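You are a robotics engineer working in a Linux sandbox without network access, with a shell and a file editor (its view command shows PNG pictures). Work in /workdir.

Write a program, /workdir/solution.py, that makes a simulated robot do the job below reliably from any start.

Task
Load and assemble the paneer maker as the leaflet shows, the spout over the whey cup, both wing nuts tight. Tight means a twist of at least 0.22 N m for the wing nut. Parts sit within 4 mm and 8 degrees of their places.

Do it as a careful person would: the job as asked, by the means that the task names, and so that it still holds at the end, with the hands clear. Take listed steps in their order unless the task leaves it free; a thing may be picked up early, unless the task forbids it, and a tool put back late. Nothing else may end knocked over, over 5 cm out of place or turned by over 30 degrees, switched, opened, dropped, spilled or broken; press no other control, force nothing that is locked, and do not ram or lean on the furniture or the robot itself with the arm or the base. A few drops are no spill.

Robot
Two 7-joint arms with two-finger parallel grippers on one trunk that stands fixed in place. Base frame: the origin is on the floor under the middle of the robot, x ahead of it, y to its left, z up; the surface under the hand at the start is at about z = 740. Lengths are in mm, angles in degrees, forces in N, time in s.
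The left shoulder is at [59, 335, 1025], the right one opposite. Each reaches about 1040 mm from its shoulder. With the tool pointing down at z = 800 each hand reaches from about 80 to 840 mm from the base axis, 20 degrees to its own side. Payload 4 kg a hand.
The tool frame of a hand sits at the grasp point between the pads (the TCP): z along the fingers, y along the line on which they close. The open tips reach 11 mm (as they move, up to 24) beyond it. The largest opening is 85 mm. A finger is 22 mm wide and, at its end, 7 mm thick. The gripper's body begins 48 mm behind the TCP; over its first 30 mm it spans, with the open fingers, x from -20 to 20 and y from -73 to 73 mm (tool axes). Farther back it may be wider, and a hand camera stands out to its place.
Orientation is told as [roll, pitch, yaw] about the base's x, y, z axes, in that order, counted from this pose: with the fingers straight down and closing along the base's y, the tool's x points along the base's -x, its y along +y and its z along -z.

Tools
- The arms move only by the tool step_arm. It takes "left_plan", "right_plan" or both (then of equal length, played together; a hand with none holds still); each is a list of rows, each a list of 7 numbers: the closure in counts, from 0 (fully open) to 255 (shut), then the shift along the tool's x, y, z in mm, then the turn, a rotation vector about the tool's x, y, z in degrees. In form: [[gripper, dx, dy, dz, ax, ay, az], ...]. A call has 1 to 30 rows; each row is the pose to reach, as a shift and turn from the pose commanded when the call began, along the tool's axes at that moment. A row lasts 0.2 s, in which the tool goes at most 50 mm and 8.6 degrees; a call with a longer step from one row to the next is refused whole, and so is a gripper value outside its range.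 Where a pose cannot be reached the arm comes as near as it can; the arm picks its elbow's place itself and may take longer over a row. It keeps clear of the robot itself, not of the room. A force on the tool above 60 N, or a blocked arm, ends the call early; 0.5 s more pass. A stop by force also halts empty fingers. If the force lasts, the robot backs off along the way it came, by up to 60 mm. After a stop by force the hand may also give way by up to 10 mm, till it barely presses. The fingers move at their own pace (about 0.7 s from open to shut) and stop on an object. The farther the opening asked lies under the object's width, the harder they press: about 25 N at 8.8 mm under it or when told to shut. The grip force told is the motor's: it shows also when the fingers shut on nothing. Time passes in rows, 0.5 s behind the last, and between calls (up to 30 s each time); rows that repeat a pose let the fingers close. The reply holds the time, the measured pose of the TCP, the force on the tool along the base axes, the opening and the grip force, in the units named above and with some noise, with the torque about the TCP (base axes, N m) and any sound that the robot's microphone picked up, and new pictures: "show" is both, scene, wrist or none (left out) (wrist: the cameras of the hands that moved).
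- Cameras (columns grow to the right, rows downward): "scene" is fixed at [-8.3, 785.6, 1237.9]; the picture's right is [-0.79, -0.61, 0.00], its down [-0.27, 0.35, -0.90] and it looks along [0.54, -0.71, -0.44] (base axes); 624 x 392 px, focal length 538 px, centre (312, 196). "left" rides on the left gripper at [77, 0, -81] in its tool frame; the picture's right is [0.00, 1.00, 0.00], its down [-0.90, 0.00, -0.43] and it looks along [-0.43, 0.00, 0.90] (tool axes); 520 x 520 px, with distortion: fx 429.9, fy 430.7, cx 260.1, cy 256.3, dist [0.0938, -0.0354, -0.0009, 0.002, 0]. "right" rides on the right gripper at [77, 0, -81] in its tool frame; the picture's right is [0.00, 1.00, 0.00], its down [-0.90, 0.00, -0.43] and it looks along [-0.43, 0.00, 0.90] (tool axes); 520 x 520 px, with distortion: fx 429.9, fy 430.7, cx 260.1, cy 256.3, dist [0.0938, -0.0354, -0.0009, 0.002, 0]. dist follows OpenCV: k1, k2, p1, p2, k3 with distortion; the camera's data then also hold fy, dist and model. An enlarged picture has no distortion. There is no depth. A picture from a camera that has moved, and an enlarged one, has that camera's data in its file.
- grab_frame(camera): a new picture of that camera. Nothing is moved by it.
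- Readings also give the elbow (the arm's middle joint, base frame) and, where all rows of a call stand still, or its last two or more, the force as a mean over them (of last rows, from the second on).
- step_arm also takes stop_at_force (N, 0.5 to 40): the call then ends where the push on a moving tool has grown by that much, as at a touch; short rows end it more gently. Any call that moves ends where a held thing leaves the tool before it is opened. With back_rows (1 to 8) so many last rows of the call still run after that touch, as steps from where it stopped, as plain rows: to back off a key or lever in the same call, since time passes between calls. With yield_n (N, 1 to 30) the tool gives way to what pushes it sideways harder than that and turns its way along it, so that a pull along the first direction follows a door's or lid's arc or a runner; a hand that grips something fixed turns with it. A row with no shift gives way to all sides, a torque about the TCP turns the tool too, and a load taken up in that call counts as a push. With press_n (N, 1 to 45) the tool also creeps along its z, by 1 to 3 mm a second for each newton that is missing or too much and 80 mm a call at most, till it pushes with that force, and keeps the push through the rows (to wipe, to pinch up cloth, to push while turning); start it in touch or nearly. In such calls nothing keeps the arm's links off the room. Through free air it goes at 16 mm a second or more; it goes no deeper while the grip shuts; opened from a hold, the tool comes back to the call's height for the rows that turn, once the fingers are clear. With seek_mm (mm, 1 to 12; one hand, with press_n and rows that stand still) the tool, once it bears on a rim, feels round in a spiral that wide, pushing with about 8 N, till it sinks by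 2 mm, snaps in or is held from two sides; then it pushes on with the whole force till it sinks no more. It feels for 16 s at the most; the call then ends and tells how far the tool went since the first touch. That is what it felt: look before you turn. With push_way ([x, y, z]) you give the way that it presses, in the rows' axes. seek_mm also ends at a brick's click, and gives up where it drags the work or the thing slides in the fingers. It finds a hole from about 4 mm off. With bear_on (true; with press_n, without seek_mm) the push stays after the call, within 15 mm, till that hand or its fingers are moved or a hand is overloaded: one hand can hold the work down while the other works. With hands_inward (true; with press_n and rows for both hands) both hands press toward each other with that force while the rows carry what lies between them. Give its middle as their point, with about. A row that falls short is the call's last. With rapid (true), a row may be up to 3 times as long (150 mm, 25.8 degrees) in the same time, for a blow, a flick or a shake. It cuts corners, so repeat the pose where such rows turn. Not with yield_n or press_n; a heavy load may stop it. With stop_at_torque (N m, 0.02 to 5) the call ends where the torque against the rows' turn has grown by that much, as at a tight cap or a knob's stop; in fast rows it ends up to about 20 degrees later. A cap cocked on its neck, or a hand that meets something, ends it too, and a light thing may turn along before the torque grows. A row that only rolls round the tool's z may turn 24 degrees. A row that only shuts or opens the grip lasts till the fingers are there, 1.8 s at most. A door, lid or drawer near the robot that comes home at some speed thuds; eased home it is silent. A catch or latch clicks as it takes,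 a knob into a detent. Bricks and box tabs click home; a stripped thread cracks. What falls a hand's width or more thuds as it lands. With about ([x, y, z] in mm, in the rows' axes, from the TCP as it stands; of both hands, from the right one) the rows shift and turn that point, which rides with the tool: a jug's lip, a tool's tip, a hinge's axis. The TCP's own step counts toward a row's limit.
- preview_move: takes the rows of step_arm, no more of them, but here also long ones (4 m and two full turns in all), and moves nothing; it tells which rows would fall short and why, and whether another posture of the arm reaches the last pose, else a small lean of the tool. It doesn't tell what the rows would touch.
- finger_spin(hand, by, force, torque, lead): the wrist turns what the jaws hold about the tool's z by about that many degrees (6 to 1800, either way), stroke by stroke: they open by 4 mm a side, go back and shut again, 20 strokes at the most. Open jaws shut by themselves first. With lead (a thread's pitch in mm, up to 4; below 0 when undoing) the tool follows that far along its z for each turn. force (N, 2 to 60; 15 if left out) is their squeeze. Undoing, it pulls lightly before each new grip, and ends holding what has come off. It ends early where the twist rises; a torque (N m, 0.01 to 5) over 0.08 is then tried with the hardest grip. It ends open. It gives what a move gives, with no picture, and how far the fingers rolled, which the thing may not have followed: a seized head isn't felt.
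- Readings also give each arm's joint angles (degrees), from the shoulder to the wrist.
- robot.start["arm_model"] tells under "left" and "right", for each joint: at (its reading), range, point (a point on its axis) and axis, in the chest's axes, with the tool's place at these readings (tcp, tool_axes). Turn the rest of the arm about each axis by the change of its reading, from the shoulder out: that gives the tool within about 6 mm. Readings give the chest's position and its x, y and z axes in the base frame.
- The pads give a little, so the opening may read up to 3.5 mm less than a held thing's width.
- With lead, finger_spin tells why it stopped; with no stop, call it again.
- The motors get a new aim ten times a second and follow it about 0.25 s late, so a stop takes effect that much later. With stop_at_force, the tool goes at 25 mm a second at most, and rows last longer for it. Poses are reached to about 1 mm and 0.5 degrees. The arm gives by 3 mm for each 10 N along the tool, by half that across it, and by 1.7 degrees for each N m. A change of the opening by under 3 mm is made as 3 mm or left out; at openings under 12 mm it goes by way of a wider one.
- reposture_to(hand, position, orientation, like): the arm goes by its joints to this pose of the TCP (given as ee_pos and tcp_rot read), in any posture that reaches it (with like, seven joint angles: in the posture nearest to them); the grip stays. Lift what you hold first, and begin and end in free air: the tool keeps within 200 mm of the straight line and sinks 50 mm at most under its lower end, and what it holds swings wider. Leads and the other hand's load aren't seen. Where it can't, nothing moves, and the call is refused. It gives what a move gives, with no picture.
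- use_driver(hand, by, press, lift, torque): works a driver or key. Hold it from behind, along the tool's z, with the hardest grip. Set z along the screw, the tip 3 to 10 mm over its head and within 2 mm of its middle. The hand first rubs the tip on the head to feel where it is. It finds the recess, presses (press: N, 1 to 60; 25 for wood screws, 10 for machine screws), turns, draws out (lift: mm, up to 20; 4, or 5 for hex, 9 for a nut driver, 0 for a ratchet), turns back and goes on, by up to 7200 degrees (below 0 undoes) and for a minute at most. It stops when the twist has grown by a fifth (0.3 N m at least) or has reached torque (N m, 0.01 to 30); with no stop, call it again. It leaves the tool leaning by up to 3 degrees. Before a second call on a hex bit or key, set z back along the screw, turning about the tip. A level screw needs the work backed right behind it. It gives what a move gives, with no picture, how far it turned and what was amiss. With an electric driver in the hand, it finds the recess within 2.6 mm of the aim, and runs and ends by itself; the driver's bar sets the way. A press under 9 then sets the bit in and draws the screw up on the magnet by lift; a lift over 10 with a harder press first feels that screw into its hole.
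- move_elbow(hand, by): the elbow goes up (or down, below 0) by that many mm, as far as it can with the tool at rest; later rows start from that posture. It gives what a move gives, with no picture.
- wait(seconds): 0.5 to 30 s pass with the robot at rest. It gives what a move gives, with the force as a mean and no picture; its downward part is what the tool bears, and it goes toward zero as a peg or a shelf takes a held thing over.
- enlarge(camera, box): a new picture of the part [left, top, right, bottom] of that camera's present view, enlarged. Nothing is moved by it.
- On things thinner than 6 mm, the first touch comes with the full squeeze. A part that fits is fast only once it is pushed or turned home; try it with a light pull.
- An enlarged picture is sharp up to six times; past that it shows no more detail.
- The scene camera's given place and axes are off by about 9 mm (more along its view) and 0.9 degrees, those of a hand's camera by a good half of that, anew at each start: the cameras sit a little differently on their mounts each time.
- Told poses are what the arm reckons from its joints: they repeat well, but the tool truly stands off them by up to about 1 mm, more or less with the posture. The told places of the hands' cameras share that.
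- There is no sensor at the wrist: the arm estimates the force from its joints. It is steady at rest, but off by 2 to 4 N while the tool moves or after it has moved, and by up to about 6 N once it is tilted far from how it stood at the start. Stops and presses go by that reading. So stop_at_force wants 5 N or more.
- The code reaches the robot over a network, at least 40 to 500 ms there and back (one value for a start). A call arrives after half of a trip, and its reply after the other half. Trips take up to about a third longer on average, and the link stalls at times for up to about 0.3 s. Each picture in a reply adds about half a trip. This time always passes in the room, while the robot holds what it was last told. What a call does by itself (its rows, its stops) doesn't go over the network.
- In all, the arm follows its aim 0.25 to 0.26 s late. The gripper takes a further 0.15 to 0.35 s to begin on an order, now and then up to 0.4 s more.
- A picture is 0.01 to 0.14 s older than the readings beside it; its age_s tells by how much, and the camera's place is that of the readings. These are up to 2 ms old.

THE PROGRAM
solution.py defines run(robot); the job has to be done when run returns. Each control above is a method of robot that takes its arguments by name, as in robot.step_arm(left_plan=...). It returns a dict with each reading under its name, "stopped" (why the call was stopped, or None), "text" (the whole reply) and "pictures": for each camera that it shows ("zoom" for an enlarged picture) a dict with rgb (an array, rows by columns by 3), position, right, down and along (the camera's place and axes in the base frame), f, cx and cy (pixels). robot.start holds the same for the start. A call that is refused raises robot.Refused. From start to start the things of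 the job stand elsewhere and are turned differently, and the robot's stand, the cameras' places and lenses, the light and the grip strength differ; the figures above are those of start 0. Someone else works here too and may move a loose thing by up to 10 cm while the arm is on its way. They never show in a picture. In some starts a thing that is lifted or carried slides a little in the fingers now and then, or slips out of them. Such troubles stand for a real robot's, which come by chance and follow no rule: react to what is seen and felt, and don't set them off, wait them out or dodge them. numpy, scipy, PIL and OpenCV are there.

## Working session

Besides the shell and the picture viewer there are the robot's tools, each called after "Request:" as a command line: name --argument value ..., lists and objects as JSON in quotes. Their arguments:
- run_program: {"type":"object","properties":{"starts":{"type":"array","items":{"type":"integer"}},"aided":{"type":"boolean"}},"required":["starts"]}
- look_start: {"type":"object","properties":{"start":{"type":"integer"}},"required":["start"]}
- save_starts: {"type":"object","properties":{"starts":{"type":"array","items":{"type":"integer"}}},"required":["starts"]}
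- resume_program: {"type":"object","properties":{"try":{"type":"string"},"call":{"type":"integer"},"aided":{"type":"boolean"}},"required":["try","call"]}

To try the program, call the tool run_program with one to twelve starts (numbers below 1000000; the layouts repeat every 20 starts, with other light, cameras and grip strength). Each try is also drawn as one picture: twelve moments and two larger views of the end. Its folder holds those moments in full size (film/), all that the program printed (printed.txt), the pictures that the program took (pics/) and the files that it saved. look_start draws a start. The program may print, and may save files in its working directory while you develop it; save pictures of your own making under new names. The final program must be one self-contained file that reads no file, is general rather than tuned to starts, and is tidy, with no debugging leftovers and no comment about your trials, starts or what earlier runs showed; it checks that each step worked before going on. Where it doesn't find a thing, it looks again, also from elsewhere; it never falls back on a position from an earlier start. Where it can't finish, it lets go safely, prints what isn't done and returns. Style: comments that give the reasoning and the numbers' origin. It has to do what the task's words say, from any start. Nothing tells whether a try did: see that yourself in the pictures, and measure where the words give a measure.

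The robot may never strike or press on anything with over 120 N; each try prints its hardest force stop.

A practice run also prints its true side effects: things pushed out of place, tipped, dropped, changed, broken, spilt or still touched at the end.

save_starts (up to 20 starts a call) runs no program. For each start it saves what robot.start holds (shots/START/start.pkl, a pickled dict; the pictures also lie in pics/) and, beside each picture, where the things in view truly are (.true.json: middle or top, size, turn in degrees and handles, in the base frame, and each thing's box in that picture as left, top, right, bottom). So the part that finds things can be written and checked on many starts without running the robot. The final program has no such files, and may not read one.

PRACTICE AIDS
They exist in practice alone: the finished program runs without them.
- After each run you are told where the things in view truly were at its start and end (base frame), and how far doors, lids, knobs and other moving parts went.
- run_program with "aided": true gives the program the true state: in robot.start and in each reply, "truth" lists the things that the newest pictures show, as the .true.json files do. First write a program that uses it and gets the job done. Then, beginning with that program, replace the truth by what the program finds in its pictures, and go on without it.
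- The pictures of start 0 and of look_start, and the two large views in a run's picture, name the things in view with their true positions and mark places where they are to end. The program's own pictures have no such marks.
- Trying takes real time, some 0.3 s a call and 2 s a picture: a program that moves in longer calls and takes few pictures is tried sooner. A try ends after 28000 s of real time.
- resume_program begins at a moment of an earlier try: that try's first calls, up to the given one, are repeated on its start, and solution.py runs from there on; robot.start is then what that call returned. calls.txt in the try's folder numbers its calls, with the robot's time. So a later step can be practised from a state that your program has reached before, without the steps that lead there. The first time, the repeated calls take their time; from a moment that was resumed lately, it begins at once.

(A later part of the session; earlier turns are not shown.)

```bash
cd /workdir && wc -l src/*.py dev/*.py && cat build.sh && cat src/00_head.py src/05_shapes.py src/07_parts.py
```

```text
    96 src/00_head.py
   239 src/05_shapes.py
    91 src/07_parts.py
   176 src/10_view.py
   132 src/15_search.py
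   169 src/20_arm.py
   126 src/30_calib.py
   124 src/40_bench.py
   129 src/50_plan.py
   235 src/60_worker.py
   276 src/70_job.py
    63 dev/cal0.py
    10 dev/data0.py
    51 dev/lib.py
    44 dev/mini.py
    28 dev/rec.py
    16 dev/t1.py
    26 dev/t2.py
    29 dev/t3.py
    60 dev/tr.py
    20 dev/x0.py
    29 dev/x1.py
    17 dev/x2.py
    18 dev/x3.py
    13 dev/x4.py
  2217 total
#!/bin/bash
# build.sh [dev files...]
cd /workdir; cat src/*.py "$@" > solution.py; python3 -m py_compile solution.py
"""Load and assemble the paneer maker."""
import collections
import functools
import itertools

import cv2
import numpy as np
from scipy.optimize import least_squares
from scipy.spatial.transform import Rotation

# ---------------------------------------------------------------- poses
# Poses are 4 x 4 matrices; lengths are in mm and angles in degrees.

EX, EY, EZ = np.eye(3)


class Setback(Exception):
    """A step did not work out; the caller looks again and has another go."""


class Lost(Setback):
    """A part has gone from where it was last known to be."""

    def __init__(self, why, part):
        super().__init__(why)
        self.part = part


def trace(what, values):
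    pass


def unit(v):
    v = np.asarray(v, float)
    return v / np.maximum(np.linalg.norm(v, axis=-1, keepdims=True), 1e-9)


def length(v):
    return float(np.linalg.norm(v))


def angle_between(a, b):
    return float(np.degrees(np.arccos(np.clip(unit(a) @ unit(b), -1, 1))))


def shift(*xyz):
    pose = np.eye(4)
    pose[:3, 3] = np.ravel(xyz)
    return pose


def turn(vector):
    """The pose that turns by a rotation vector."""
    pose = np.eye(4)
    pose[:3, :3] = cv2.Rodrigues(np.radians(np.asarray(vector, float)))[0]
    return pose


def turn_vector(pose):
    return Rotation.from_matrix(pose[..., :3, :3]).as_rotvec(degrees=True)


def inverse(pose):
    return np.linalg.inv(pose)


def carry(pose, points):
    """Points of a pose's own frame, told in the outer frame."""
    return np.asarray(points, float) @ pose[:3, :3].T + pose[:3, 3]


def swing(a, b):
    """The shortest rotation vector that takes direction a to direction b."""
    return unit(np.cross(a, b)) * angle_between(a, b)


def turned_about(point, vector):
    return shift(point) @ turn(vector) @ shift(-np.asarray(point, float))


def heading(v):
    return float(np.degrees(np.arctan2(v[1], v[0])))


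def level(degrees):
    """The level unit vectors with these headings."""
    a = np.radians(degrees)
    return np.stack([np.cos(a), np.sin(a), np.zeros_like(a)], -1)


def tilt_of(pose):
    return angle_between(pose[:3, 2], EZ)


FINGERS_DOWN = np.diag([-1.0, 1.0, -1.0, 1.0])


# ---------------------------------------------------------------- solids
# A solid tells its edges as seen from an eye, which lines of sight it blocks, how far points
# are from it, and points on its skin.

GRAZE = 0.35      # a line of sight may cut this deep into a solid and still count as free
FAR = 25.0        # gaps wider than this are of no concern


class Tube:
    """A cylinder along z, hollow if it has a bore, with bevelled rims."""

    def __init__(self, radius, low, high, bore=0.0, bevel=0.0, bore_bevel=0.0, at=(0, 0)):
        self.radius, self.low, self.high, self.bore = radius, low, high, bore
        self.at = np.array([*at, 0.0])
        self.slack = GRAZE + max(bevel, bore_bevel) / 2
        self.side = (low + bevel, high - bevel)
        rims = []     # radius, height, and the slopes (0: outward, 90: upward) of the faces that meet there
        for z, up in ((high, 1), (low, -1)):
            rims += ([(radius - bevel, z, 90 * up, 45 * up), (radius, z - up * bevel, 45 * up, 0)]
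                     if bevel else [(radius, z, 90 * up, 0)])
            if bore:
                rims += ([(bore + bore_bevel, z, 90 * up, 135 * up), (bore, z - up * bore_bevel, 135 * up, 180)]
                         if bore_bevel else [(bore, z, 90 * up, 180)])
        self.rims = np.array(rims, float)

    def edges(self, eye, step, outline_only):
        eye = eye - self.at
        out = level(np.linspace(0, 360, max(10, int(6.3 * self.radius / step)), endpoint=False))
        r, z, *slopes = self.rims.T[:, :, None, None]
        points = r * out + z * EZ
        one, other = (((np.cos(s) * out + np.sin(s) * EZ) * (eye - points)).sum(-1) > 0 for s in np.radians(slopes))
        facing = one ^ other if outline_only else one | other
        points, ways = points[facing], np.broadcast_to(np.cross(EZ, out), points.shape)[facing]
        if length(eye[:2]) > 1.5 * self.radius:       # the two outlines of the side
            aside = np.degrees(np.arccos(self.radius / length(eye[:2])))
            heights = np.arange(self.side[0] + step / 2, self.side[1], step * length(eye) / length(eye[:2]))
            sides = (self.radius * level(heading(eye) + np.array([[aside], [-aside]]))
                     + heights[:, None] * EZ).reshape(-1, 3)
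            points, ways = np.vstack([points, sides]), np.vstack([ways, np.tile(EZ, (len(sides), 1))])
        return points + self.at, ways

    def blocks(self, points, eye):
        start, ray = points - self.at, eye - points + 1e-9
        ends = (np.array([[self.low + self.slack], [self.high - self.slack]]) - start[:, 2]) / ray[:, 2]
        a, b = (ray[:, :2] ** 2).sum(1), (start[:, :2] * ray[:, :2]).sum(1)
        c = (start[:, :2] ** 2).sum(1)
        half = np.sqrt(np.maximum(b * b - a * (c - (self.radius - self.slack) ** 2), 0))
        enter = np.maximum(np.maximum(ends.min(0), (-b - half) / a), 0)
        leave = np.minimum(np.minimum(ends.max(0), (-b + half) / a), 1)
        widest = np.maximum(*[a * t * t + 2 * b * t + c for t in (enter, leave)])
        return (enter < leave) & (widest > (self.bore + self.slack) ** 2 * bool(self.bore))

    def distance(self, points):
        r = np.hypot(points[..., 0] - self.at[0], points[..., 1] - self.at[1])
        out = np.maximum(r - self.radius, self.bore - r) if self.bore else r - self.radius
        up = np.maximum(self.low - points[..., 2], points[..., 2] - self.high)
        return np.where((out > 0) & (up > 0), np.hypot(out, up), np.maximum(out, up))

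    def skin(self):
        step = max(4.0, self.radius / 4)
        rings = [(self.radius, z) for z in spaced(self.low, self.high, step)]
        rings += [(r, z) for r in spaced(self.bore, self.radius, 2 * step)[:-1] for z in (self.low, self.high)]
        return np.vstack([r * level(np.linspace(0, 360, max(8, int(6.3 * r / step)), endpoint=False)) + z * EZ
                          for r, z in rings]) + self.at


def spaced(a, b, step):
    """Evenly spaced values or points from a to b, at most a step apart."""
    return np.linspace(a, b, int(np.ceil(length(np.subtract(b, a)) / step)) + 1)


class Prism:
    """A convex outline (anticlockwise) drawn out along z, then put at a pose."""

    def __init__(self, outline, low, high, pose=np.eye(4)):
        count = len(outline)
        below, above = (carry(pose, np.column_stack([outline, np.full(count, z)])) for z in (low, high))
        self.corners = np.vstack([below, above])
        up = pose[:3, 2]
        self.normals = np.vstack([unit(np.cross(np.roll(below, -1, 0) - below, up)), -up, up])
        self.limits = (self.normals * np.vstack([below, below[0], above[0]])).sum(1)
        self.lines = []      # the two ends of each edge, and the two faces that meet there
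        for i in range(count):
            j = (i + 1) % count
            self.lines += [(below[i], below[j], i, count), (above[i], above[j], i, count + 1),
                           (below[j], above[j], i, j)]
        self.samples = {}

    def edges(self, eye, step, outline_only):
        if step not in self.samples:
            rows = []
            for a, b, *faces in self.lines:
                marks = spaced(a, b, step)
                rows += [(*point, *unit(b - a), *faces) for point in (marks[1:] + marks[:-1]) / 2]
            self.samples[step] = np.array(rows)
        rows = self.samples[step]
        one, other = (self.normals @ eye > self.limits)[rows[:, 6:].astype(int)].T
        rows = rows[one ^ other if outline_only else one | other]
        return rows[:, :3], rows[:, 3:6]

    def blocks(self, points, eye):
        rate = (eye - points) @ self.normals.T + 1e-9
        crossing = (self.limits - GRAZE - points @ self.normals.T) / rate
        return np.where(rate < 0, crossing, 0).max(1) < np.where(rate > 0, crossing, 1).min(1)

    def distance(self, points):
        return (points @ self.normals.T - self.limits).max(-1)

    def skin(self):
        step = max(2.0, np.ptp(self.corners, axis=0).max() / 16)
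        return np.vstack([spaced(a, b, step) for a, b, *_ in self.lines])


def box(x, y, z, pose=np.eye(4)):
    (x0, x1), (y0, y1) = sorted(x), sorted(y)
    return Prism([(x0, y0), (x1, y0), (x1, y1), (x0, y1)], *sorted(z), pose)


class Shape:
    """A rigid thing made of solids."""

    def __init__(self, *solids, outline_only=False):
        self.solids, self.outline_only = solids, outline_only

    def skin(self):
        return np.vstack([solid.skin() for solid in self.solids])

    def middle(self):
        return (self.skin.min(0) + self.skin.max(0)) / 2

    def half_size(self):
        return self.skin.max(0) - self.middle

    def radius(self):
        return np.linalg.norm(self.skin - self.middle, axis=1).max()

    def step(self):
        """The spacing of edge points: 1 mm on a washer, 6 mm on the base."""
        return self.radius ** 0.75 / 7

    def edges(self, eye):
        """Points on the edges that the eye sees, and the edges' directions."""
        away = eye - self.middle       # to save time, eyes within a few degrees see the same edges
        return self.edges_from(*np.round(unit(away) * 16).tolist(), round(4 * np.log(length(away))))

    @functools.lru_cache(20000)
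    def edges_from(self, x, y, z, far):
        eye = self.middle + unit([x, y, z]) * np.exp(far / 4)
        points, ways = map(np.vstack, zip(*[solid.edges(eye, self.step, self.outline_only) for solid in self.solids]))
        free = ~self.blocks(points, eye)
        return points[free].astype(np.float32), ways[free].astype(np.float32)

    def blocks(self, points, eye):
        return np.any([solid.blocks(points, eye) for solid in self.solids], 0)

    def distance(self, points):
        return np.min([solid.distance(points) for solid in self.solids], 0)

    def nearest(self, points):
        points = points[(np.abs(points - self.middle) < self.half_size + FAR).all(1)]
        return self.distance(points).min() if len(points) else FAR


class Thing:
    """A shape at a pose. The score tells how well pictures bear it out, from 0 to 1."""

    def __init__(self, shape, pose, score=0.0):
        self.shape, self.pose, self.score = shape, pose, score

    @property
    def middle(self):
        return carry(self.pose, self.shape.middle)

    @property
    def skin(self):
        return carry(self.pose, self.shape.skin)

    def distance(self, points):
        return self.shape.distance(carry(inverse(self.pose), points))

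    def blocks(self, points, eye):
        back = inverse(self.pose)
        return self.shape.blocks(carry(back, points), carry(back, eye))

    def gap(self, others):
        """The least distance to other things; below zero where they stick in each other."""
        least, middle = FAR, self.middle
        for other in others:
            if length(middle - other.middle) < self.shape.radius + other.shape.radius + FAR:
                relative = inverse(other.pose) @ self.pose
                least = min(least, other.shape.nearest(carry(relative, self.shape.skin)),
                            self.shape.nearest(carry(inverse(relative), other.shape.skin)))
        return least


# ---------------------------------------------------------------- the hand's shape (tool frame)

# The told place of a hand's camera (axes: right, down, along).
MOUNT = shift(77, 0, -81) @ turn(-25.5 * EY) @ turn(90 * EZ)

# The pieces of a finger: half their width, and their outline as (out from the pad's face, back from the tip).
PAD = 11, [(0, 0), (7.2, 0), (7.2, 38), (0, 38)]
BRACKET = 7.5, [(0, 4), (11.5, 5), (13.5, 9), (13.5, 38), (0, 38)]
KNUCKLE = 19.5, [(2, 36), (16, 36), (35, 42), (35, 70), (2, 70)]


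def tip_reach(opening):
    """How far the tips stand beyond the TCP: the fingers swing on 57 mm links."""
    return np.sqrt(57.15 ** 2 - (opening / 2 - 5.5) ** 2) - 32.85


def finger_pair(piece, opening, sweep=0.0):
    half_width, outline = piece
    pose = shift(0, opening / 2, tip_reach(opening)) @ turn(90 * EZ) @ turn(-90 * EX)
    return [Prism([(out + sweep * (out > 0), back) for out, back in outline], -half_width, half_width,
                  turn(side * EZ) @ pose) for side in (0, 180)]


@functools.cache
def fingers(opening, sweep=0.0):
    """The fingers, with the room that each sweeps in opening further."""
    return Shape(*finger_pair(PAD, opening, sweep), *finger_pair(BRACKET, opening, sweep))


@functools.cache
def hand_body(opening):
    return Shape(*finger_pair(KNUCKLE, opening),
                 box((-20, 20), (-74, 74), (-100, -46)),        # palm
                 Tube(40, -140, -80), Tube(48, -360, -135),     # housing, wrist
                 box((-16, 16), (-16, 16), (-28, 3), MOUNT),    # camera
                 box((30, 75), (-10, 10), (-125, -90)),         # its holder
                 box((30, 88), (-47, 47), (-170, -135)),        # the block behind it
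                 box((-59, -30), (-19, 19), (-120, -70)))       # the box on the other side


# ---------------------------------------------------------------- the paneer maker
# Sizes as measured on the parts. Each has its origin in the middle of its underside, z up.

TABLE, BOARD_THICKNESS = 740.0, 10.0
SLAB_TOP, PEDESTAL_TOP, SHOULDER_TOP, POST_TOP = 20.0, 50.0, 138.0, 212.0
PEDESTAL_AT, RING_AT = np.array([0.0, 25.0]), np.array([0.0, -58.0])
POSTS_AT = np.array([[80.0, 25.0], [-80.0, 25.0]])
PINS_AT = 49.8 * level([45, 135, 225, 315])[:, :2]      # round the dish
DISH_FLOOR = 3.5
WING = np.array([(7.3, 3), (14, 3.8), (19.8, 11.5), (19.3, 17.6), (17.2, 19.7), (12.6, 19.4), (7.3, 11)])


def leaning(*rings):
    """Orientations of a round part: for each (tilt, count), so many directions of that tilt."""
    return [turn(tilt * way) for tilt, count in rings for way in level(np.arange(count) * 360 / count)]


def headed(headings, firsts=(np.eye(4),)):
    return [turn(a * EZ) @ first for first in firsts for a in headings]


ALL_ROUND = np.array(headed(np.arange(0, 360, 7.5)))
EITHER_WAY = np.array(headed((0, 180)))
ONE_WAY = np.array(headed((0,)))


class Kind(Shape):
    """A kind of thing. rests: the orientations in which it is laid out, flat or propped on a board's edge.
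    spills: those that it can have after a fall. twins: the turns after which it looks the same."""

    def __init__(self, name, count, colour, solids, rests, spills=(), twins=ALL_ROUND, either_end_up=False):
        super().__init__(*solids, outline_only=colour == "red")
        self.name, self.count, self.colour, self.rests, self.spills = name, count, colour, rests, list(spills)
        self.twins, self.either_end_up = twins, either_end_up


BASE = Kind("base", 1, "wood",
            [box((-105, 105), (-95, 95), (0, SLAB_TOP)),
             Tube(53.8, SLAB_TOP, PEDESTAL_TOP, bevel=0.6, at=PEDESTAL_AT),
             Tube(25.5, SLAB_TOP, SLAB_TOP + 6, bore=22.6, at=RING_AT),
             *[Tube(2.6, PEDESTAL_TOP, PEDESTAL_TOP + 8.5, at=PEDESTAL_AT + at) for at in PINS_AT],
             *[Tube(7, SLAB_TOP, SHOULDER_TOP, at=at) for at in POSTS_AT],
             *[Tube(4, SHOULDER_TOP, POST_TOP, bevel=1, at=at) for at in POSTS_AT]],
            headed(range(0, 360, 5)))
CURD_BOARD = Kind("curd board", 1, "green", [box((-140, 140), (-125, 125), (0, BOARD_THICKNESS))],
                  headed(range(-24, 25, 3)))
SPRING_BOARD = Kind("spring board", 1, "wood",
                    [*CURD_BOARD.solids, *[Tube(3.3, BOARD_THICKNESS, 22, at=(-100, y)) for y in (30, 85)]],
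                    CURD_BOARD.rests)
CUP = Kind("whey cup", 1, "steel", [Tube(20.5, 0.5, 24.5, bore=18.9), Tube(20, 0, 2)],
           leaning((0, 1), (18, 8)), leaning((40, 12), (90, 24), (180, 1)))
DISH = Kind("drip dish", 1, "steel",
            [Tube(46, 0, 15.5, bore=43.4), Tube(43.4, 0, DISH_FLOOR), box((-8, 8), (-68, -45), (0, DISH_FLOOR)),
             box((-9.8, -8), (-68, -45), (0, 11)), box((8, 9.8), (-68, -45), (0, 11))],
            headed(range(0, 360, 12), leaning((0, 1), (12, 4))), headed(range(0, 360, 12), leaning((24, 6))), ONE_WAY)
DISC = Kind("drain disc", 2, "blue", [Tube(26.8, 0, 8)],
            leaning((0, 1), (18, 8)), leaning((40, 12), (65, 16)), either_end_up=True)
CAKE = Kind("cake of curd", 2, "white", [Tube(25.7, 0, 15.5)],
            DISC.rests, leaning((40, 12), (65, 16), (90, 13)), either_end_up=True)
HOOP = Kind("cheese hoop", 1, "white", [Tube(31, 0, 62, bore=27.9, bore_bevel=0.9)],
            leaning((0, 1), (10, 6), (20, 12)), leaning((75, 24), (90, 25)), either_end_up=True)
FOLLOWER = Kind("follower", 1, "yellow", [Tube(26.8, 0, 8, bevel=0.6), Tube(13, 8, 26), Tube(24.8, 26, 36, bevel=0.6)],
                HOOP.rests, leaning((40, 12), (90, 24), (180, 1)))
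BAR = Kind("press bar", 1, "wood",
           [box((-100, 100), (-16, 16), (0, 14)), *[Tube(4.95, 0, 14, at=(x, 0)) for x, _ in POSTS_AT]],
           headed(range(0, 180, 4)), headed(range(0, 360, 4), [turn(8 * EY), turn(20 * EY), turn(90 * EX)]),
           EITHER_WAY, either_end_up=True)
SEAT = Kind("spring seat", 2, "black", [Tube(13, 0, 8, bore=4.6, bore_bevel=0.8)],
            leaning((0, 1), (25, 8), (42, 12), (60, 16)), leaning((90, 9)), either_end_up=True)
SPRING = Kind("press spring", 2, "red", [Tube(9, 0, 30, bevel=1)],
              leaning((0, 1), (25, 6), (65, 12), (90, 15)), either_end_up=True)
WASHER = Kind("thick washer", 2, "brass", [Tube(11.5, 0, 5, bore=4.6, bore_bevel=0.5)],
              SEAT.rests, SEAT.spills, either_end_up=True)
NUT = Kind("wing nut", 2, "steel",
           [Tube(7.7, 0, 11.5, bore=4.2, bore_bevel=0.8),
            *[Prism(WING, -1.8, 1.8, side @ turn(90 * EX)) for side in EITHER_WAY]],
           headed(range(0, 180, 12)) + headed(range(0, 360, 12), [turn(90 * EX)]),
           headed(range(0, 180, 15), leaning((25, 6)))
           + headed(range(0, 360, 15), [tilt @ turn(90 * EX) for tilt in leaning((25, 6))] + [turn(45 * EX)]),
           EITHER_WAY)
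LAID_OUT = {CURD_BOARD: [DISH, HOOP, FOLLOWER, DISC, CAKE], SPRING_BOARD: [BAR, CUP, SPRING, SEAT, WASHER, NUT]}
PARTS = LAID_OUT[CURD_BOARD] + LAID_OUT[SPRING_BOARD]

RING = Shape(Tube(25.5, 0, 6, bore=22.6))
PINS = Shape(*[Tube(2.6, 0, 8.5, at=at) for at in PINS_AT])
SPOUT = Shape(*DISH.solids[2:])
POST_TIP = Shape(Tube(4, -27, 0, bevel=1))
LEAFLET = Shape(box((-222, 222), (0, 312), (-3, 0)))
TABLE_TOP = Thing(Shape(box((0, 1500), (-1500, 1500), (-50, 0))), shift(0, 0, TABLE))
```

```bash
cd /workdir && cat src/60_worker.py
```

```text
# ---------------------------------------------------------------- an arm at work

TOUCH = 7.0               # N; the force reading wanders by up to 4 N while the arm moves
TRAVEL_HEIGHT = 890.0     # the TCP crosses the table no lower, so that a held hoop clears a standing one


@functools.cache
def sight_lines(distance):
    """Directions to look in, and for each the tool poses that look at the origin that way."""
    directions = [-pose[:3, 2] for pose in leaning((0, 1), (20, 8), (36, 12), (52, 12))]
    return np.array(directions), np.array([[aimed_at(np.zeros(3), direction, distance, roll)
                                            for roll in range(0, 360, 30)] for direction in directions])


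def level_axes(tool):
    """The level directions along the pads, toward the camera, and across them."""
    return level(heading(tool[:3, 1]) + np.array([90, 0]))


class Worker(Arm):
    """An arm that minds what stands on the table, and moves parts."""

    def __init__(self, robot, side, bench):
        super().__init__(robot, side)
        self.bench = bench
        self.held = None      # the part in the jaws, with its pose in the tool frame
        self.chance = np.random.default_rng(0)
        self.parking = shift(310, self.sign * 400, 1100) @ turn(180 * EZ) @ FINGERS_DOWN

    # -------- getting about

    def load(self, pose):
        """What the hand holds at this pose, as a list."""
        return [Thing(self.held.shape, pose @ self.held.pose, self.held.score)] if self.held else []

    def room(self, pose):
        opening, things = round(self.opening), self.bench.things()
        return min(thing.gap(things) for thing in (Thing(fingers(opening), pose), Thing(hand_body(opening), pose),
                                                   self.forearm(pose), *self.load(pose)))

    def easy_pose(self, near, height):
        """An upright pose in the middle of the joints' ranges, in the direction of a point."""
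        out = heading(near - self.shoulder)
        return shift(*(self.shoulder + 420 * level(out))[:2], height) @ turn((out + 180) * EZ) @ FINGERS_DOWN

    def raised(self, pose, height):
        """The pose lifted to a height, then drawn to the middle of the joints' ranges as far as it needs."""
        pose = shift(0, 0, max(0, height - pose[2, 3])) @ pose
        poses = [pose] + between(pose, self.easy_pose(carry(pose, -WRIST_TO_TCP * EZ), pose[2, 3]), 10, 4)
        return poses[np.argmax(self.leeway(poses) > -1)]

    def route(self, end):
        """Poses that lead up, across and down to the end, at the least height that is clear; else None."""
        start, step = self.aim, 30 if self.held else 40
        tight = min(self.room(start), self.room(end), 5) - 1.5      # going up or down, no worse than at the ends
        lowest = min(start[2, 3], end[2, 3])
        if length((end - start)[:2, 3]) > 60:
            lowest = max(lowest, TRAVEL_HEIGHT)
        for detour in ([], [self.easy_pose(end[:3, 3], 1100)]):
            for height in np.arange(lowest, max(lowest, 1140) + 1, 35):
                corners = [start, self.raised(start, height), *detour, self.raised(end, height), end]
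                legs = [self.way(a, b, step) for a, b in itertools.pairwise(corners)]
                if None in legs:
                    continue
                across = [corners[1]] + sum(legs[1:-1], [])
                if (all(self.room(pose) > 12 for pose in across[::-4] + across)
                        and all(self.room(pose) > tight for pose in legs[0] + legs[-1])):
                    # The arm follows a row late, so each corner is given twice to keep it from being cut.
                    return [pose for leg, a in zip(legs, corners) if not np.allclose(a, leg[-1]) for pose in leg + leg[-1:]]
        return None

    def untangle(self):
        """The arm picks its own posture and can work itself into a corner; high up, it takes the planned one."""
        self.move(self.raised(self.aim, CLEAR_HEIGHT + 50), 30)
        if self.room(self.pose) >= FAR:
            self.reposture(self.easy_pose(self.pose[:3, 3], CLEAR_HEIGHT + 50))

    def travel(self, end):
        for again in (False, True):
            if again or abs(self.joints[2]) > 75:
                self.untangle()
            poses = self.route(end)
            arrived = poses is not None and self.play(poses)
            self.check_hold()
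            if arrived:
                return
            trace("stuck", dict(note=(poses is None, self.stopped, self.joints)))
        raise Setback("the arm cannot get there")

    def park(self):
        if length((self.pose - self.parking)[:3, 3]) > 20:
            self.travel(self.parking)

    def tour(self, thing, distance=230):
        """Stop at two places from which the camera sees a thing, at least 33 degrees apart."""
        directions, poses = (np.concatenate(pair) for pair in zip(sight_lines(distance), sight_lines(distance + 90)))
        poses = shift(thing.middle) @ poses
        hidden = np.zeros(len(directions))
        points = thing.skin[::len(thing.shape.skin) // 60 + 1]
        for index, direction in enumerate(directions):
            hidden[index] = np.any([other.blocks(points, thing.middle - distance * direction)
                                    for other in self.bench.blockers(thing)], 0).mean()
        # A little chance makes a second look differ from the first.
        costs = 4 * hidden + 0.8 * (np.arange(len(hidden)) >= len(hidden) / 2) + 0.4 * self.chance.random(len(hidden))
        costs = (costs + 1 + directions[:, 2])[:, None] + self.strain(poses.reshape(-1, 4, 4)).reshape(len(poses), -1) / 2
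        for _ in range(2):
            turning = np.linalg.norm(poses[..., :3, :3] - self.pose[:3, :3], axis=(2, 3)) / 2
            for index in zip(*np.unravel_index(np.argsort(costs + turning, None), costs.shape)):
                if costs[index] == np.inf:
                    raise Setback("there is no place to look from")
                if self.room(poses[index]) > 18:
                    break
            self.travel(poses[index])
            if not self.held:
                self.set_opening(FULL_OPENING)      # out of the picture
            yield
            costs[directions @ directions[index[0]] > np.cos(np.radians(33))] = np.inf

    # -------- taking and putting

    def check_hold(self):
        """A part that has left the jaws is noted as lying somewhere under them."""
        if self.held and not GRIPS[self.held.shape].holds(self):
            part, = self.load(self.pose)
            self.held = None
            raise Lost(f"the {part.shape.name} is not in the fingers", part)

    def feel_to(self, poses):
        """Go slowly through the poses till something is in the way. Returns how much of the way is left."""
        self.play(poses, stop_at_force=TOUCH)
        self.check_hold()
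        return length((poses[-1] - self.pose)[:3, 3]) if self.stopped else 0.0

    def pick(self, part, plan):
        bench, grip = self.bench, GRIPS[part.shape]
        self.set_opening(max(grip.width + 2 * plan.sweep, 13))     # under 12 mm the jaws go by way of a wider opening
        self.travel(plan.grasp @ shift(0, 0, -BACK_OFF))
        view = self.look([part], 10)
        seen = fit(part, [view], bench.blockers(part), 2.5, (2, 2, 0.1, 1, 1, 2))
        trace("pregrasp", locals())
        if seen.score < 0.35 * part.score:
            raise Setback(f"the {part.shape.name} is no longer where it was")
        grasp = shift((seen.middle - part.middle) / 2) @ plan.grasp      # both looks count alike
        close = grasp @ shift(0, 0, -6)
        left = self.feel_to(between(self.aim, close, 4) + between(close, grasp, 1.5))
        if left > 2.5:
            self.move(grasp @ shift(0, 0, -BACK_OFF), 10)
            raise Setback(f"the fingers met something {left:.0f} mm short of the {part.shape.name}")
        if left:
            self.move(shift(0, 0, 0.8) @ self.aim, 2)
        self.set_opening(grip.ask)
        trace("grip", locals())
        if not grip.holds(self):
            width = self.opening
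            self.set_opening(max(width, grip.width) + 10)
            self.move(grasp @ shift(0, 0, -BACK_OFF), 10)
            raise Setback(f"the jaws closed to {width:.0f} mm, which is not the {part.shape.name}")
        bench.loose.remove(part)
        self.held = Thing(part.shape, inverse(self.pose) @ grasp @ inverse(plan.style), part.score)
        self.held.pose[1, 3] = inverse(plan.style)[1, 3]       # the jaws have centred it
        self.move(shift(0, 0, BACK_OFF) @ self.aim, 8)
        self.check_hold()

    def measure_hold(self, view):
        """See how the part sits in the jaws. It can slide along the pads and swing between them."""
        held, grip = self.held, GRIPS[self.held.shape]
        squashed = np.diag([1, self.opening / grip.width if grip.soft else 1, 1, 1]) @ held.pose
        pinch = (tip_reach(self.opening) - 3) * EZ

        def fitted(slide, swung, freedom):
            pose = shift(0, 0, -slide) @ view.tool @ turned_about(pinch, swung * EY) @ squashed
            return fit(Thing(held.shape, pose), [view], [], 1.5 + freedom / 2,
                       freedom * np.array([1, 0.4, 0.6, 0.6, 2, 1]), view.tool[:3, :3])

        seen = fitted(0, 0, 1)
        if seen.score < 0.6 * held.score:
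            other = best_of(fitted(slide, swung, 4) for slide in (0, 3, 6, 10) for swung in (0, 15, -15))
            if other.score > 1.4 * seen.score + 0.05:
                seen = other
        trace("hold", locals())
        if seen.score > GLIMPSED:
            held.pose = inverse(view.tool) @ seen.pose @ inverse(squashed) @ held.pose

    def hover(self, place, release):
        """The pose over a place to look from; aside of it if the held part would hide the guides."""
        above = shift(0, 0, place.entry + LOOK_HEIGHT) @ release
        if not place.guides:
            return above
        tops = [guide.skin[guide.shape.skin[:, 2] > guide.shape.skin[:, 2].max() - 1] for guide in self.bench.guides(place)]
        for aside in sorted(itertools.product(range(-50, 51, 10), repeat=2), key=length):
            pose = shift(aside @ level_axes(release)) @ above
            screens = *self.load(pose), Thing(fingers(round(self.opening)), pose)
            hidden = min(np.any([~in_frame(pose, top), *(screen.blocks(top, (pose @ MOUNT)[:3, 3]) for screen in screens)], 0).mean()
                         for top in tops)
            if hidden < (0.1 if place.guides[0] in AT_TIPS else 0.6) and self.leeway(pose)[0] > -3 and self.room(pose) > 5:
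                return pose
        return above

    def lined_up(self, place, goal):
        """The tool pose, nearest to the present one, that has the held part at the goal."""
        now = self.pose @ self.held.pose
        if place.spins is ALL_ROUND:
            wanted = turn(swing(now[:3, 2], goal[:3, 2])) @ now
            wanted[:3, 3] = goal[:3, 3]
        else:
            wanted = max(goal @ place.spins, key=lambda pose: pose[:3, 0] @ now[:3, 0])
        return wanted @ inverse(self.held.pose)

    def lower(self, release, entry):
        """Lower the held part to its seat. Returns False, back at the height to look from, if it will not go."""
        above = shift(0, 0, entry + 4) @ release
        self.play(between(self.aim, shift(0, 0, 8) @ above, 10, 3) + [above] * 2)
        self.check_hold()
        # A post steps out under its thread, where a bore has only 0.6 mm of play. A part that catches is
        # tried a little aside, first along the line of sight, in which one picture is least sure.
        for nudge in [(0, 0), (-1, 0), (1, 0), (0, 1), (0, -1), (-1, -1), (-1, 1), (1, 1), (1, -1), (2, 0), (-2, 0)]:
            seat = shift(0.8 * np.array(nudge) @ level_axes(release) + 0.3 * EZ) @ release
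            start = shift(0, 0, self.aim[2, 3] + 2.5 * any(nudge) - seat[2, 3]) @ seat
            left = self.feel_to([start] * 2 + between(start, seat, 1.8))
            trace("lower", locals())
            if left <= 2.5 or GRIPS[self.held.shape].soft:      # curd is never pushed twice
                return True
        self.move(shift(0, 0, entry + LOOK_HEIGHT) @ release, 6)
        self.check_hold()
        return False

    def let_go(self, rise):
        """Open the jaws and draw the hand up. Returns the part as it was left."""
        part, = self.load(self.pose)
        self.held = None
        self.set_opening(max(GRIPS[part.shape].width + 2 * RELEASE, 13))
        self.move(shift(0, 0, rise) @ self.aim, 8)
        return part
```

```bash
cd /workdir && cat src/70_job.py src/40_bench.py
```

```text
# ---------------------------------------------------------------- the job

ATTEMPTS = 8
SPOT = Shape(Tube(100, 0, 1))      # a patch of the table to look at
# The task allows 4 mm and 8 degrees; the rest is left for the error of measuring.
MOST_OFF, MOST_TURNED = 3.0, 6.5


class Job:
    """The leaflet's steps, done by one arm at a time."""

    def __init__(self, robot):
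        self.bench = Bench()
        self.workers = [Worker(robot, side, self.bench) for side in ("left", "right")]
        self.worker = self.workers[0]
        self.base_seen_by = None

    def engage(self, worker):
        if worker is not self.worker:
            self.worker.park()
            self.worker = worker
        return worker

    def nearest_worker(self, point):
        return min(self.workers, key=lambda worker: length((point - worker.shoulder)[:2]) - 80 * (worker is self.worker))

    # -------- finding things

    def set_up(self):
        for worker in self.workers:
            worker.move(shift(0, 0, 1120 - worker.pose[2, 3]) @ worker.pose, 40)
            worker.reposture(worker.parking)
        points, views = [], []
        for worker in self.workers:
            points.append(calibrate(worker))
            views += self.overview(worker, 0)
        self.bench.leaflet = leaflet_from(np.vstack(points))
        self.bench.base, *self.bench.boards = (self.find_fixture(kind, views) for kind in (BASE, *LAID_OUT))
        for board in self.bench.boards:
            self.survey(board.middle, LAID_OUT[board.shape], spilt=False)

    def overview(self, worker, aside):
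        """Pictures straight down on an arm's half of the table, from above all that stands there."""
        poses = [aimed_at(np.array([x + aside, worker.sign * (y - aside), TABLE]), -EZ, 450, 180)
                 for x, y in ((640, 120), (420, 120), (640, 380), (420, 380))]
        views = [worker.look() for pose in poses if worker.reposture(pose)]
        worker.reposture(worker.parking)
        return views

    def find_fixture(self, kind, views):
        """The base or a board in the overview, or else in new ones from other places."""
        def under_eye(places, view):
            away = np.array([np.linalg.norm(places - other.eye, axis=1) for other in views])
            return away[views.index(view)] < away.min(0) + 12

        for aside in (50, -50, 90, None):
            found = sightings(kind, kind.rests, TABLE, views, [self.bench.leaflet], under_eye)
            trace("fixture", locals())
            if found and found[0].score > SEEN:
                return found[0]
            if aside:
                self.worker.park()
                views = [view for worker in self.workers for view in self.overview(worker, aside)]
        raise Setback(f"the {kind.name} is nowhere to be seen")

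    def survey(self, middle, kinds, spilt):
        """Look for parts round a point of the table; if they may have been spilt, in any pose."""
        bench, worker = self.bench, self.engage(self.nearest_worker(middle))
        views = []
        for _ in worker.tour(Thing(SPOT, shift(*middle[:2], TABLE + BOARD_THICKNESS)), 440):
            views += [worker.look()] + (worker.look_in_quarters() if min(kind.radius for kind in kinds) < 25 else [])
        for index, board in enumerate(bench.boards):
            if length((board.middle - middle)[:2]) < 100:
                seen = checked(board, views, bench.blockers(), 6)
                bench.boards[index] = seen if seen.score > SEEN else board
        others = [bench.leaflet, bench.base, *bench.fitted.values()]
        found = [part for kind in kinds for part in sightings(
            kind, kind.rests + kind.spills * spilt, TABLE + 6, views, others,
            lambda places, view: (np.abs(places - middle)[:, :2].max(1) < 210) & bench.on_table(places))]
        bench.take_stock(found)
        trace("survey", locals())

    def find(self, kind):
        """A loose part of this kind. If none is known, the search widens from where one was last."""
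        def known(least):
            return [part for part in bench.loose if part.shape is kind and part.score > least]

        bench = self.bench
        spots = [doubt.middle for doubt in bench.doubts if doubt.shape is kind][-1:]
        own, other = (board.middle for board in sorted(bench.boards, key=lambda board: kind not in LAID_OUT[board.shape]))
        spots += [own, bench.base.middle, other, own + 150 * unit(own - other), other + 150 * unit(other - own),
                  own + 150 * EX, other + 150 * EX]
        for spot in spots:
            if not known(SEEN) and all(length((spot - done)[:2]) > 70 for done in bench.searched):
                bench.searched.append(spot)
                self.survey(spot, [kind], spilt=True)
        if not known(GLIMPSED):
            bench.searched = []
            raise Setback(f"no {kind.name} is to be seen")
        return best_of(known(GLIMPSED))

    def examine(self, part):
        """Look closely at a loose part from two sides, and put it on record as seen."""
        bench, worker = self.bench, self.worker
        views = [worker.look([part], 18) for _ in worker.tour(part)]
        seen = right_way_up(recognise(part, views, bench.blockers(part)))
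        trace("examine", locals())
        bench.loose.remove(part)
        if seen.score < SEEN or seen.gap(bench.firm) < -5 or seen.gap(bench.things()) > 5:
            raise Lost(f"the {part.shape.name} is not where it seemed to be", part)
        bench.loose.append(seen)
        return seen

    def measure_base(self, views=(), close=()):
        """Measure the base with the arm at work. It stands loose, so it may have shifted, a little or far."""
        bench, worker = self.bench, self.worker
        seen = checked(bench.base, views, bench.blockers(bench.base), 6)
        for distance in (300, 440):
            if seen.score > SEEN:
                break
            views = [worker.look() for _ in worker.tour(bench.base, distance)]
            seen = checked(bench.base, views, bench.blockers(bench.base), 10)
            if seen.score <= SEEN:
                seen = best_of([seen, *sightings(BASE, BASE.rests, TABLE, views, [bench.leaflet], lambda places, view: True)])
        trace("base", locals())
        if seen.score <= SEEN:
            raise Setback("the base is nowhere to be seen")
        bench.move_base(seen)
        bench.move_base(checked(seen, views, bench.blockers(seen), 2.5))
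        for place in (AT_RING, AT_PINS, *AT_TIPS):
            mark = bench.marks.setdefault(place, Thing(place.kind, bench.goal(place)))
            others = bench.blockers(bench.base) + worker.load(worker.pose)
            for pair in filter(None, (close, views)):
                if all(view.shows(mark.skin, others).mean() > 0.6 for view in pair):
                    seen = fit(mark, pair, others, 2, (1, 1, 1, 0.01, 0.01, 0.01))
                    bench.marks[place] = seen if seen.score > SEEN else mark
                    trace("mark", locals())
                    break
        self.base_seen_by = worker

    # -------- fitting a part

    def plan(self, part, place, workers):
        """The best plan that takes the part to its place, or else to a spot where it can be taken better."""
        def cheapest(thing, target, some):
            plans = [plan_transfer(worker, thing, target) for worker in some]
            return min(filter(None, plans), key=lambda plan: plan.cost + 1.5 * (plan.worker is not self.worker), default=None)

        direct = cheapest(part, place, workers)
        if direct:
            return direct
        goal = self.bench.goal(place)[:3, 3]
        spots = self.bench.free_spots(part, (goal + part.middle + self.nearest_worker(goal).parking[:3, 3]) / 3)
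        for spot in spots[:40:4]:
            aside = cheapest(part, spot, workers)
            if aside and cheapest(Thing(part.shape, aside.release @ inverse(aside.style)), place, self.workers):
                return aside
        raise Setback(f"there is no way to take the {part.shape.name}")

    def fetch(self, place):
        """Take up a part for this place. Returns the plan that it was taken by."""
        part = self.find(place.kind)
        worker, workers = self.nearest_worker(part.middle), self.workers
        while True:
            # The arms' frames differ by a millimetre or two, so each goes by its own pictures.
            if self.engage(worker) is not self.base_seen_by:
                self.measure_base()
            part = self.examine(part)
            plan = self.plan(part, place, workers)
            trace("plan", locals())
            if plan.worker is worker:
                worker.pick(part, plan)
                self.bench.searched = []
                return plan
            worker, workers = plan.worker, [plan.worker]

    def sight_goal(self, place):
        """With the held part over its place, measure both from where the hand stands, so that the camera's
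        errors cancel. Returns the goal, or None if the base is no longer there."""
        bench, worker = self.bench, self.worker
        guides = bench.guides(place)
        view = worker.look(worker.load(worker.pose) + guides, 8)
        worker.measure_hold(view)
        if not guides:
            return place.pose
        others = bench.blockers(bench.base) + worker.load(worker.pose)
        seen = [fit(guide, [view], others, 2.5, (1, 1, 0.3, 0.01, 0.01, 0.01)) for guide in guides]
        moved = np.average([new.middle - old.middle for new, old in zip(seen, guides)], 0,
                           [(new.score + 1e-3) ** 2 * view.scale_at(new.middle) ** 4 for new in seen])
        trace("goal", locals())
        return shift(moved) @ bench.goal(place) if best_of(seen).score > GLIMPSED and length(moved) < 3 else None

    def put(self, place):
        """Set the held part down at a place. Returns it as it was left."""
        worker = self.worker
        for _ in range(3):
            release = plan_release(worker, worker.held, inverse(worker.held.pose), place)[1]
            if release is None:
                break
            worker.travel(worker.hover(place, release))
            goal = self.sight_goal(place)
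            if goal is None:
                self.measure_base()
                continue
            release = worker.lined_up(place, goal)
            if crowding(worker, release, worker.held, 0.0) < np.inf and worker.lower(release, place.entry):
                part = worker.let_go(place.entry + LOOK_HEIGHT + 10)
                self.bench.loose.append(part)
                return part
        raise Setback(f"the {place.kind.name} does not go into its place")

    def put_aside(self):
        """Lay the held part on a free spot: upright if the hand can, else as it hangs."""
        bench, worker = self.bench, self.worker
        spots = bench.free_spots(worker.held, (worker.pose + worker.parking)[:3, 3] / 2)
        if not spots:
            raise Setback("there is no free spot on the boards")
        for spot in spots:
            if plan_release(worker, worker.held, inverse(worker.held.pose), spot)[1] is not None:
                return self.put(spot)
        part, = worker.load(worker.aim)
        lowest = min(thing.skin[:, 2].min() for thing in (part, Thing(fingers(round(worker.opening)), worker.aim),
                                                          Thing(hand_body(round(worker.opening)), worker.aim)))
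        release = shift(spots[0].pose[:3, 3] - (*part.middle[:2], lowest - 1)) @ worker.aim
        worker.travel(shift(0, 0, LOOK_HEIGHT) @ release)
        worker.feel_to(between(worker.aim, release, 2))
        bench.loose.append(worker.let_go(BACK_OFF))

    def inspect(self, place, part):
        """See that a part sits at its place, and count it as fitted if so."""
        bench, worker = self.bench, self.worker
        for _ in range(3):
            wide, close = zip(*[(worker.look(), worker.look([part, *bench.guides(place)], 10)) for _ in worker.tour(part)])
            self.measure_base(wide, close)
            seen = right_way_up(recognise(part, close, bench.blockers(part)))
            off = inverse(bench.goal(place)) @ seen.pose
            turned = tilt_of(off) if place.spins is ALL_ROUND else np.linalg.norm(turn_vector(off @ place.spins), axis=1).min()
            trace("inspect", locals())
            if seen.score > SEEN and length(off[:3, 3]) < MOST_OFF and turned < MOST_TURNED:
                bench.loose.remove(part)
                bench.count_as_fitted(place, seen)
                return
        raise Setback(f"the {part.shape.name} does not sit right")

    def fit_part(self, place):
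        for _ in range(ATTEMPTS):
            try:
                if self.worker.held:
                    self.put_aside()
                target = self.fetch(place).place
                part = self.put(target)
                if target is place:
                    return self.inspect(place, part)
            except Setback as why:
                print(f"Trying again: {why}.")
                if isinstance(why, Lost):
                    self.bench.doubts.append(why.part)
        raise Setback(f"the {place.kind.name} could not be fitted")

    def do(self):
        self.set_up()
        for place in PLACES:
            trace("step", locals())
            self.fit_part(place)
        trace("step", dict(self=self, place=None))
        self.worker.park()


def run(robot):
    job = Job(robot)
    try:
        job.do()
    except Setback as why:
        print(f"Not finished: {why}.")


# ---------------------------------------------------------------- what goes where

class Place:
    """Where something is to sit: its pose on the base, or on the table if it is only put aside.
    entry: how far above that pose it comes free. guides: the places of the things that it is centred on.
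    spins: the turns about z that do not matter."""

    def __init__(self, kind, at, height, entry=0, guides=(), spins=ALL_ROUND, frame=None):
        self.kind, self.pose, self.entry = kind, shift(*at, height), entry
        self.guides, self.spins, self.on_base = guides, spins, frame is None
        if not self.on_base:
            self.pose = frame @ self.pose


# Features of the base that are sharper to see than its rounded wood.
AT_RING = Place(RING, RING_AT, SLAB_TOP)
AT_PINS = Place(PINS, PEDESTAL_AT, PEDESTAL_TOP)
AT_TIPS = [Place(POST_TIP, at, POST_TOP) for at in POSTS_AT]


def leaflet_steps():
    """The places in the leaflet's order. The heights add up from the parts' thicknesses."""
    def on_posts(kind, height):
        return [Place(kind, at, height, POST_TOP - height, [tip]) for at, tip in zip(POSTS_AT, AT_TIPS)]

    cup = Place(CUP, RING_AT, SLAB_TOP + 2.5, 4, [AT_RING])
    dish = Place(DISH, PEDESTAL_AT, PEDESTAL_TOP, 8.5, [AT_PINS], ONE_WAY)      # unturned, the spout is over the cup
    first = Place(DISC, PEDESTAL_AT, 53.5, 12, [dish, AT_PINS])
    second = Place(DISC, PEDESTAL_AT, 77.5, 2, [first])
    hoop = Place(HOOP, PEDESTAL_AT, 53.5, 48, [first, second])      # it clears the discs by just 0.9 mm
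    return [cup, dish, first, Place(CAKE, PEDESTAL_AT, 61.5, 4, [first]),
            second, Place(CAKE, PEDESTAL_AT, 85.5, 2, [first, second]),
            hoop, Place(FOLLOWER, PEDESTAL_AT, 101.5, 14, [hoop]),
            Place(BAR, PEDESTAL_AT, SHOULDER_TOP, POST_TOP - SHOULDER_TOP, AT_TIPS, EITHER_WAY),
            *on_posts(SEAT, 152), *on_posts(SPRING, 160), *on_posts(WASHER, 190),
            *on_posts(NUT, POST_TOP - 8)]      # a nut slides 8 mm onto its post before the thread begins


PLACES = leaflet_steps()


class Bench:
    """What stands on the table, as last seen."""

    def __init__(self):
        self.leaflet = self.base = None
        self.boards = []
        self.marks = {}       # the base's features, by their places
        self.fitted = {}      # the part at each place that is done
        self.loose = []       # the other parts
        self.doubts = []      # sightings that a close look did not bear out
        self.searched = []    # spots that have been searched since a part was last taken

    @property
    def firm(self):
        return [thing for thing in (TABLE_TOP, *self.boards, self.leaflet, self.base, *self.fitted.values()) if thing]

    def things(self, but=None):
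        return [thing for thing in self.firm + self.loose if thing is not but]

    def blockers(self, but=None):
        """The things that can hide others."""
        return [thing for thing in self.things(but) if thing is not TABLE_TOP and thing not in self.boards]

    def on_table(self, points):
        """The table's front edge is taken to be 50 mm before the boards; beyond it is a cluttered floor."""
        return points[..., 0] > min(board.middle[0] for board in self.boards) - CURD_BOARD.half_size[0] - 50

    def guides(self, place):
        return [(self.marks | self.fitted)[guide] for guide in place.guides]

    def goal(self, place):
        if not place.on_base:
            return place.pose
        goal = self.base.pose @ place.pose
        if place.guides:
            goal[:2, 3] = np.mean([guide.pose[:2, 3] for guide in self.guides(place)], 0)
        return goal

    def move_base(self, base):
        for thing in (*self.marks.values(), *self.fitted.values()):
            thing.pose = base.pose @ inverse(self.base.pose) @ thing.pose
        self.base = base

    def count_as_fitted(self, place, part):
        """A fitted part lies flat on what is under it, so only its place in plan view is taken from pictures."""
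        pose = shift(*part.pose[:2, 3], self.goal(place)[2, 3]) @ turn(heading(part.pose[:, 0]) * EZ)
        self.fitted[place] = Thing(part.shape, shift((part.middle - carry(pose, part.shape.middle)) * [1, 1, 0]) @ pose, part.score)

    def wanted(self, kind):
        """How many parts of a kind are not yet fitted."""
        return kind.count - sum(part.shape is kind for part in self.fitted.values())

    def take_stock(self, found):
        """Keep the likeliest of the known and the newly found loose parts, one to a spot."""
        def girth(part):
            return part.shape.half_size[:2].min()

        def same_spot(one, other):
            if BAR in (one.shape, other.shape) or other in self.fitted.values():
                return one.gap([other]) < -3 or length(one.middle - other.middle) < 6
            return length((one.middle - other.middle)[:2]) < 0.7 * (girth(one) + girth(other))

        for part in found:
            part.score *= 0.6 ** sum(doubt.shape is part.shape and same_spot(doubt, part) for doubt in self.doubts)
        candidates, self.loose = sorted(found + self.loose, key=lambda part: -part.score), []
        for part in candidates:
            if (part.score > GLIMPSED and sum(other.shape is part.shape for other in self.loose) < self.wanted(part.shape)
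                    and not any(same_spot(part, other) for other in (*self.loose, *self.fitted.values()))
                    and abs(part.gap(self.firm)) < 9):      # it has to lie on something
                self.loose.append(part)

    def free_spots(self, part, near):
        """Places on the boards with room round a part: the roomy ones first, and of those the nearest."""
        kind = part.shape
        x, y = CURD_BOARD.half_size[:2] - 5 - (kind.half_size[1::-1] if kind is BAR else kind.radius)
        spots = [Place(kind, (0, 0), 0, 2, spins=kind.twins if kind is BAR else ALL_ROUND,
                       frame=board.pose @ shift(*at, BOARD_THICKNESS) @ turn(90 * EZ))
                 for board in self.boards for at in itertools.product(spaced(-x, x, 30), spaced(-y, y, 30))]
        room = {spot: Thing(kind, spot.pose).gap(self.blockers(part)) for spot in spots}
        return sorted((spot for spot in spots if room[spot] > 8),
                      key=lambda spot: length(spot.pose[:3, 3] - near) + 300 * ramp(room[spot], FAR, 8))
```

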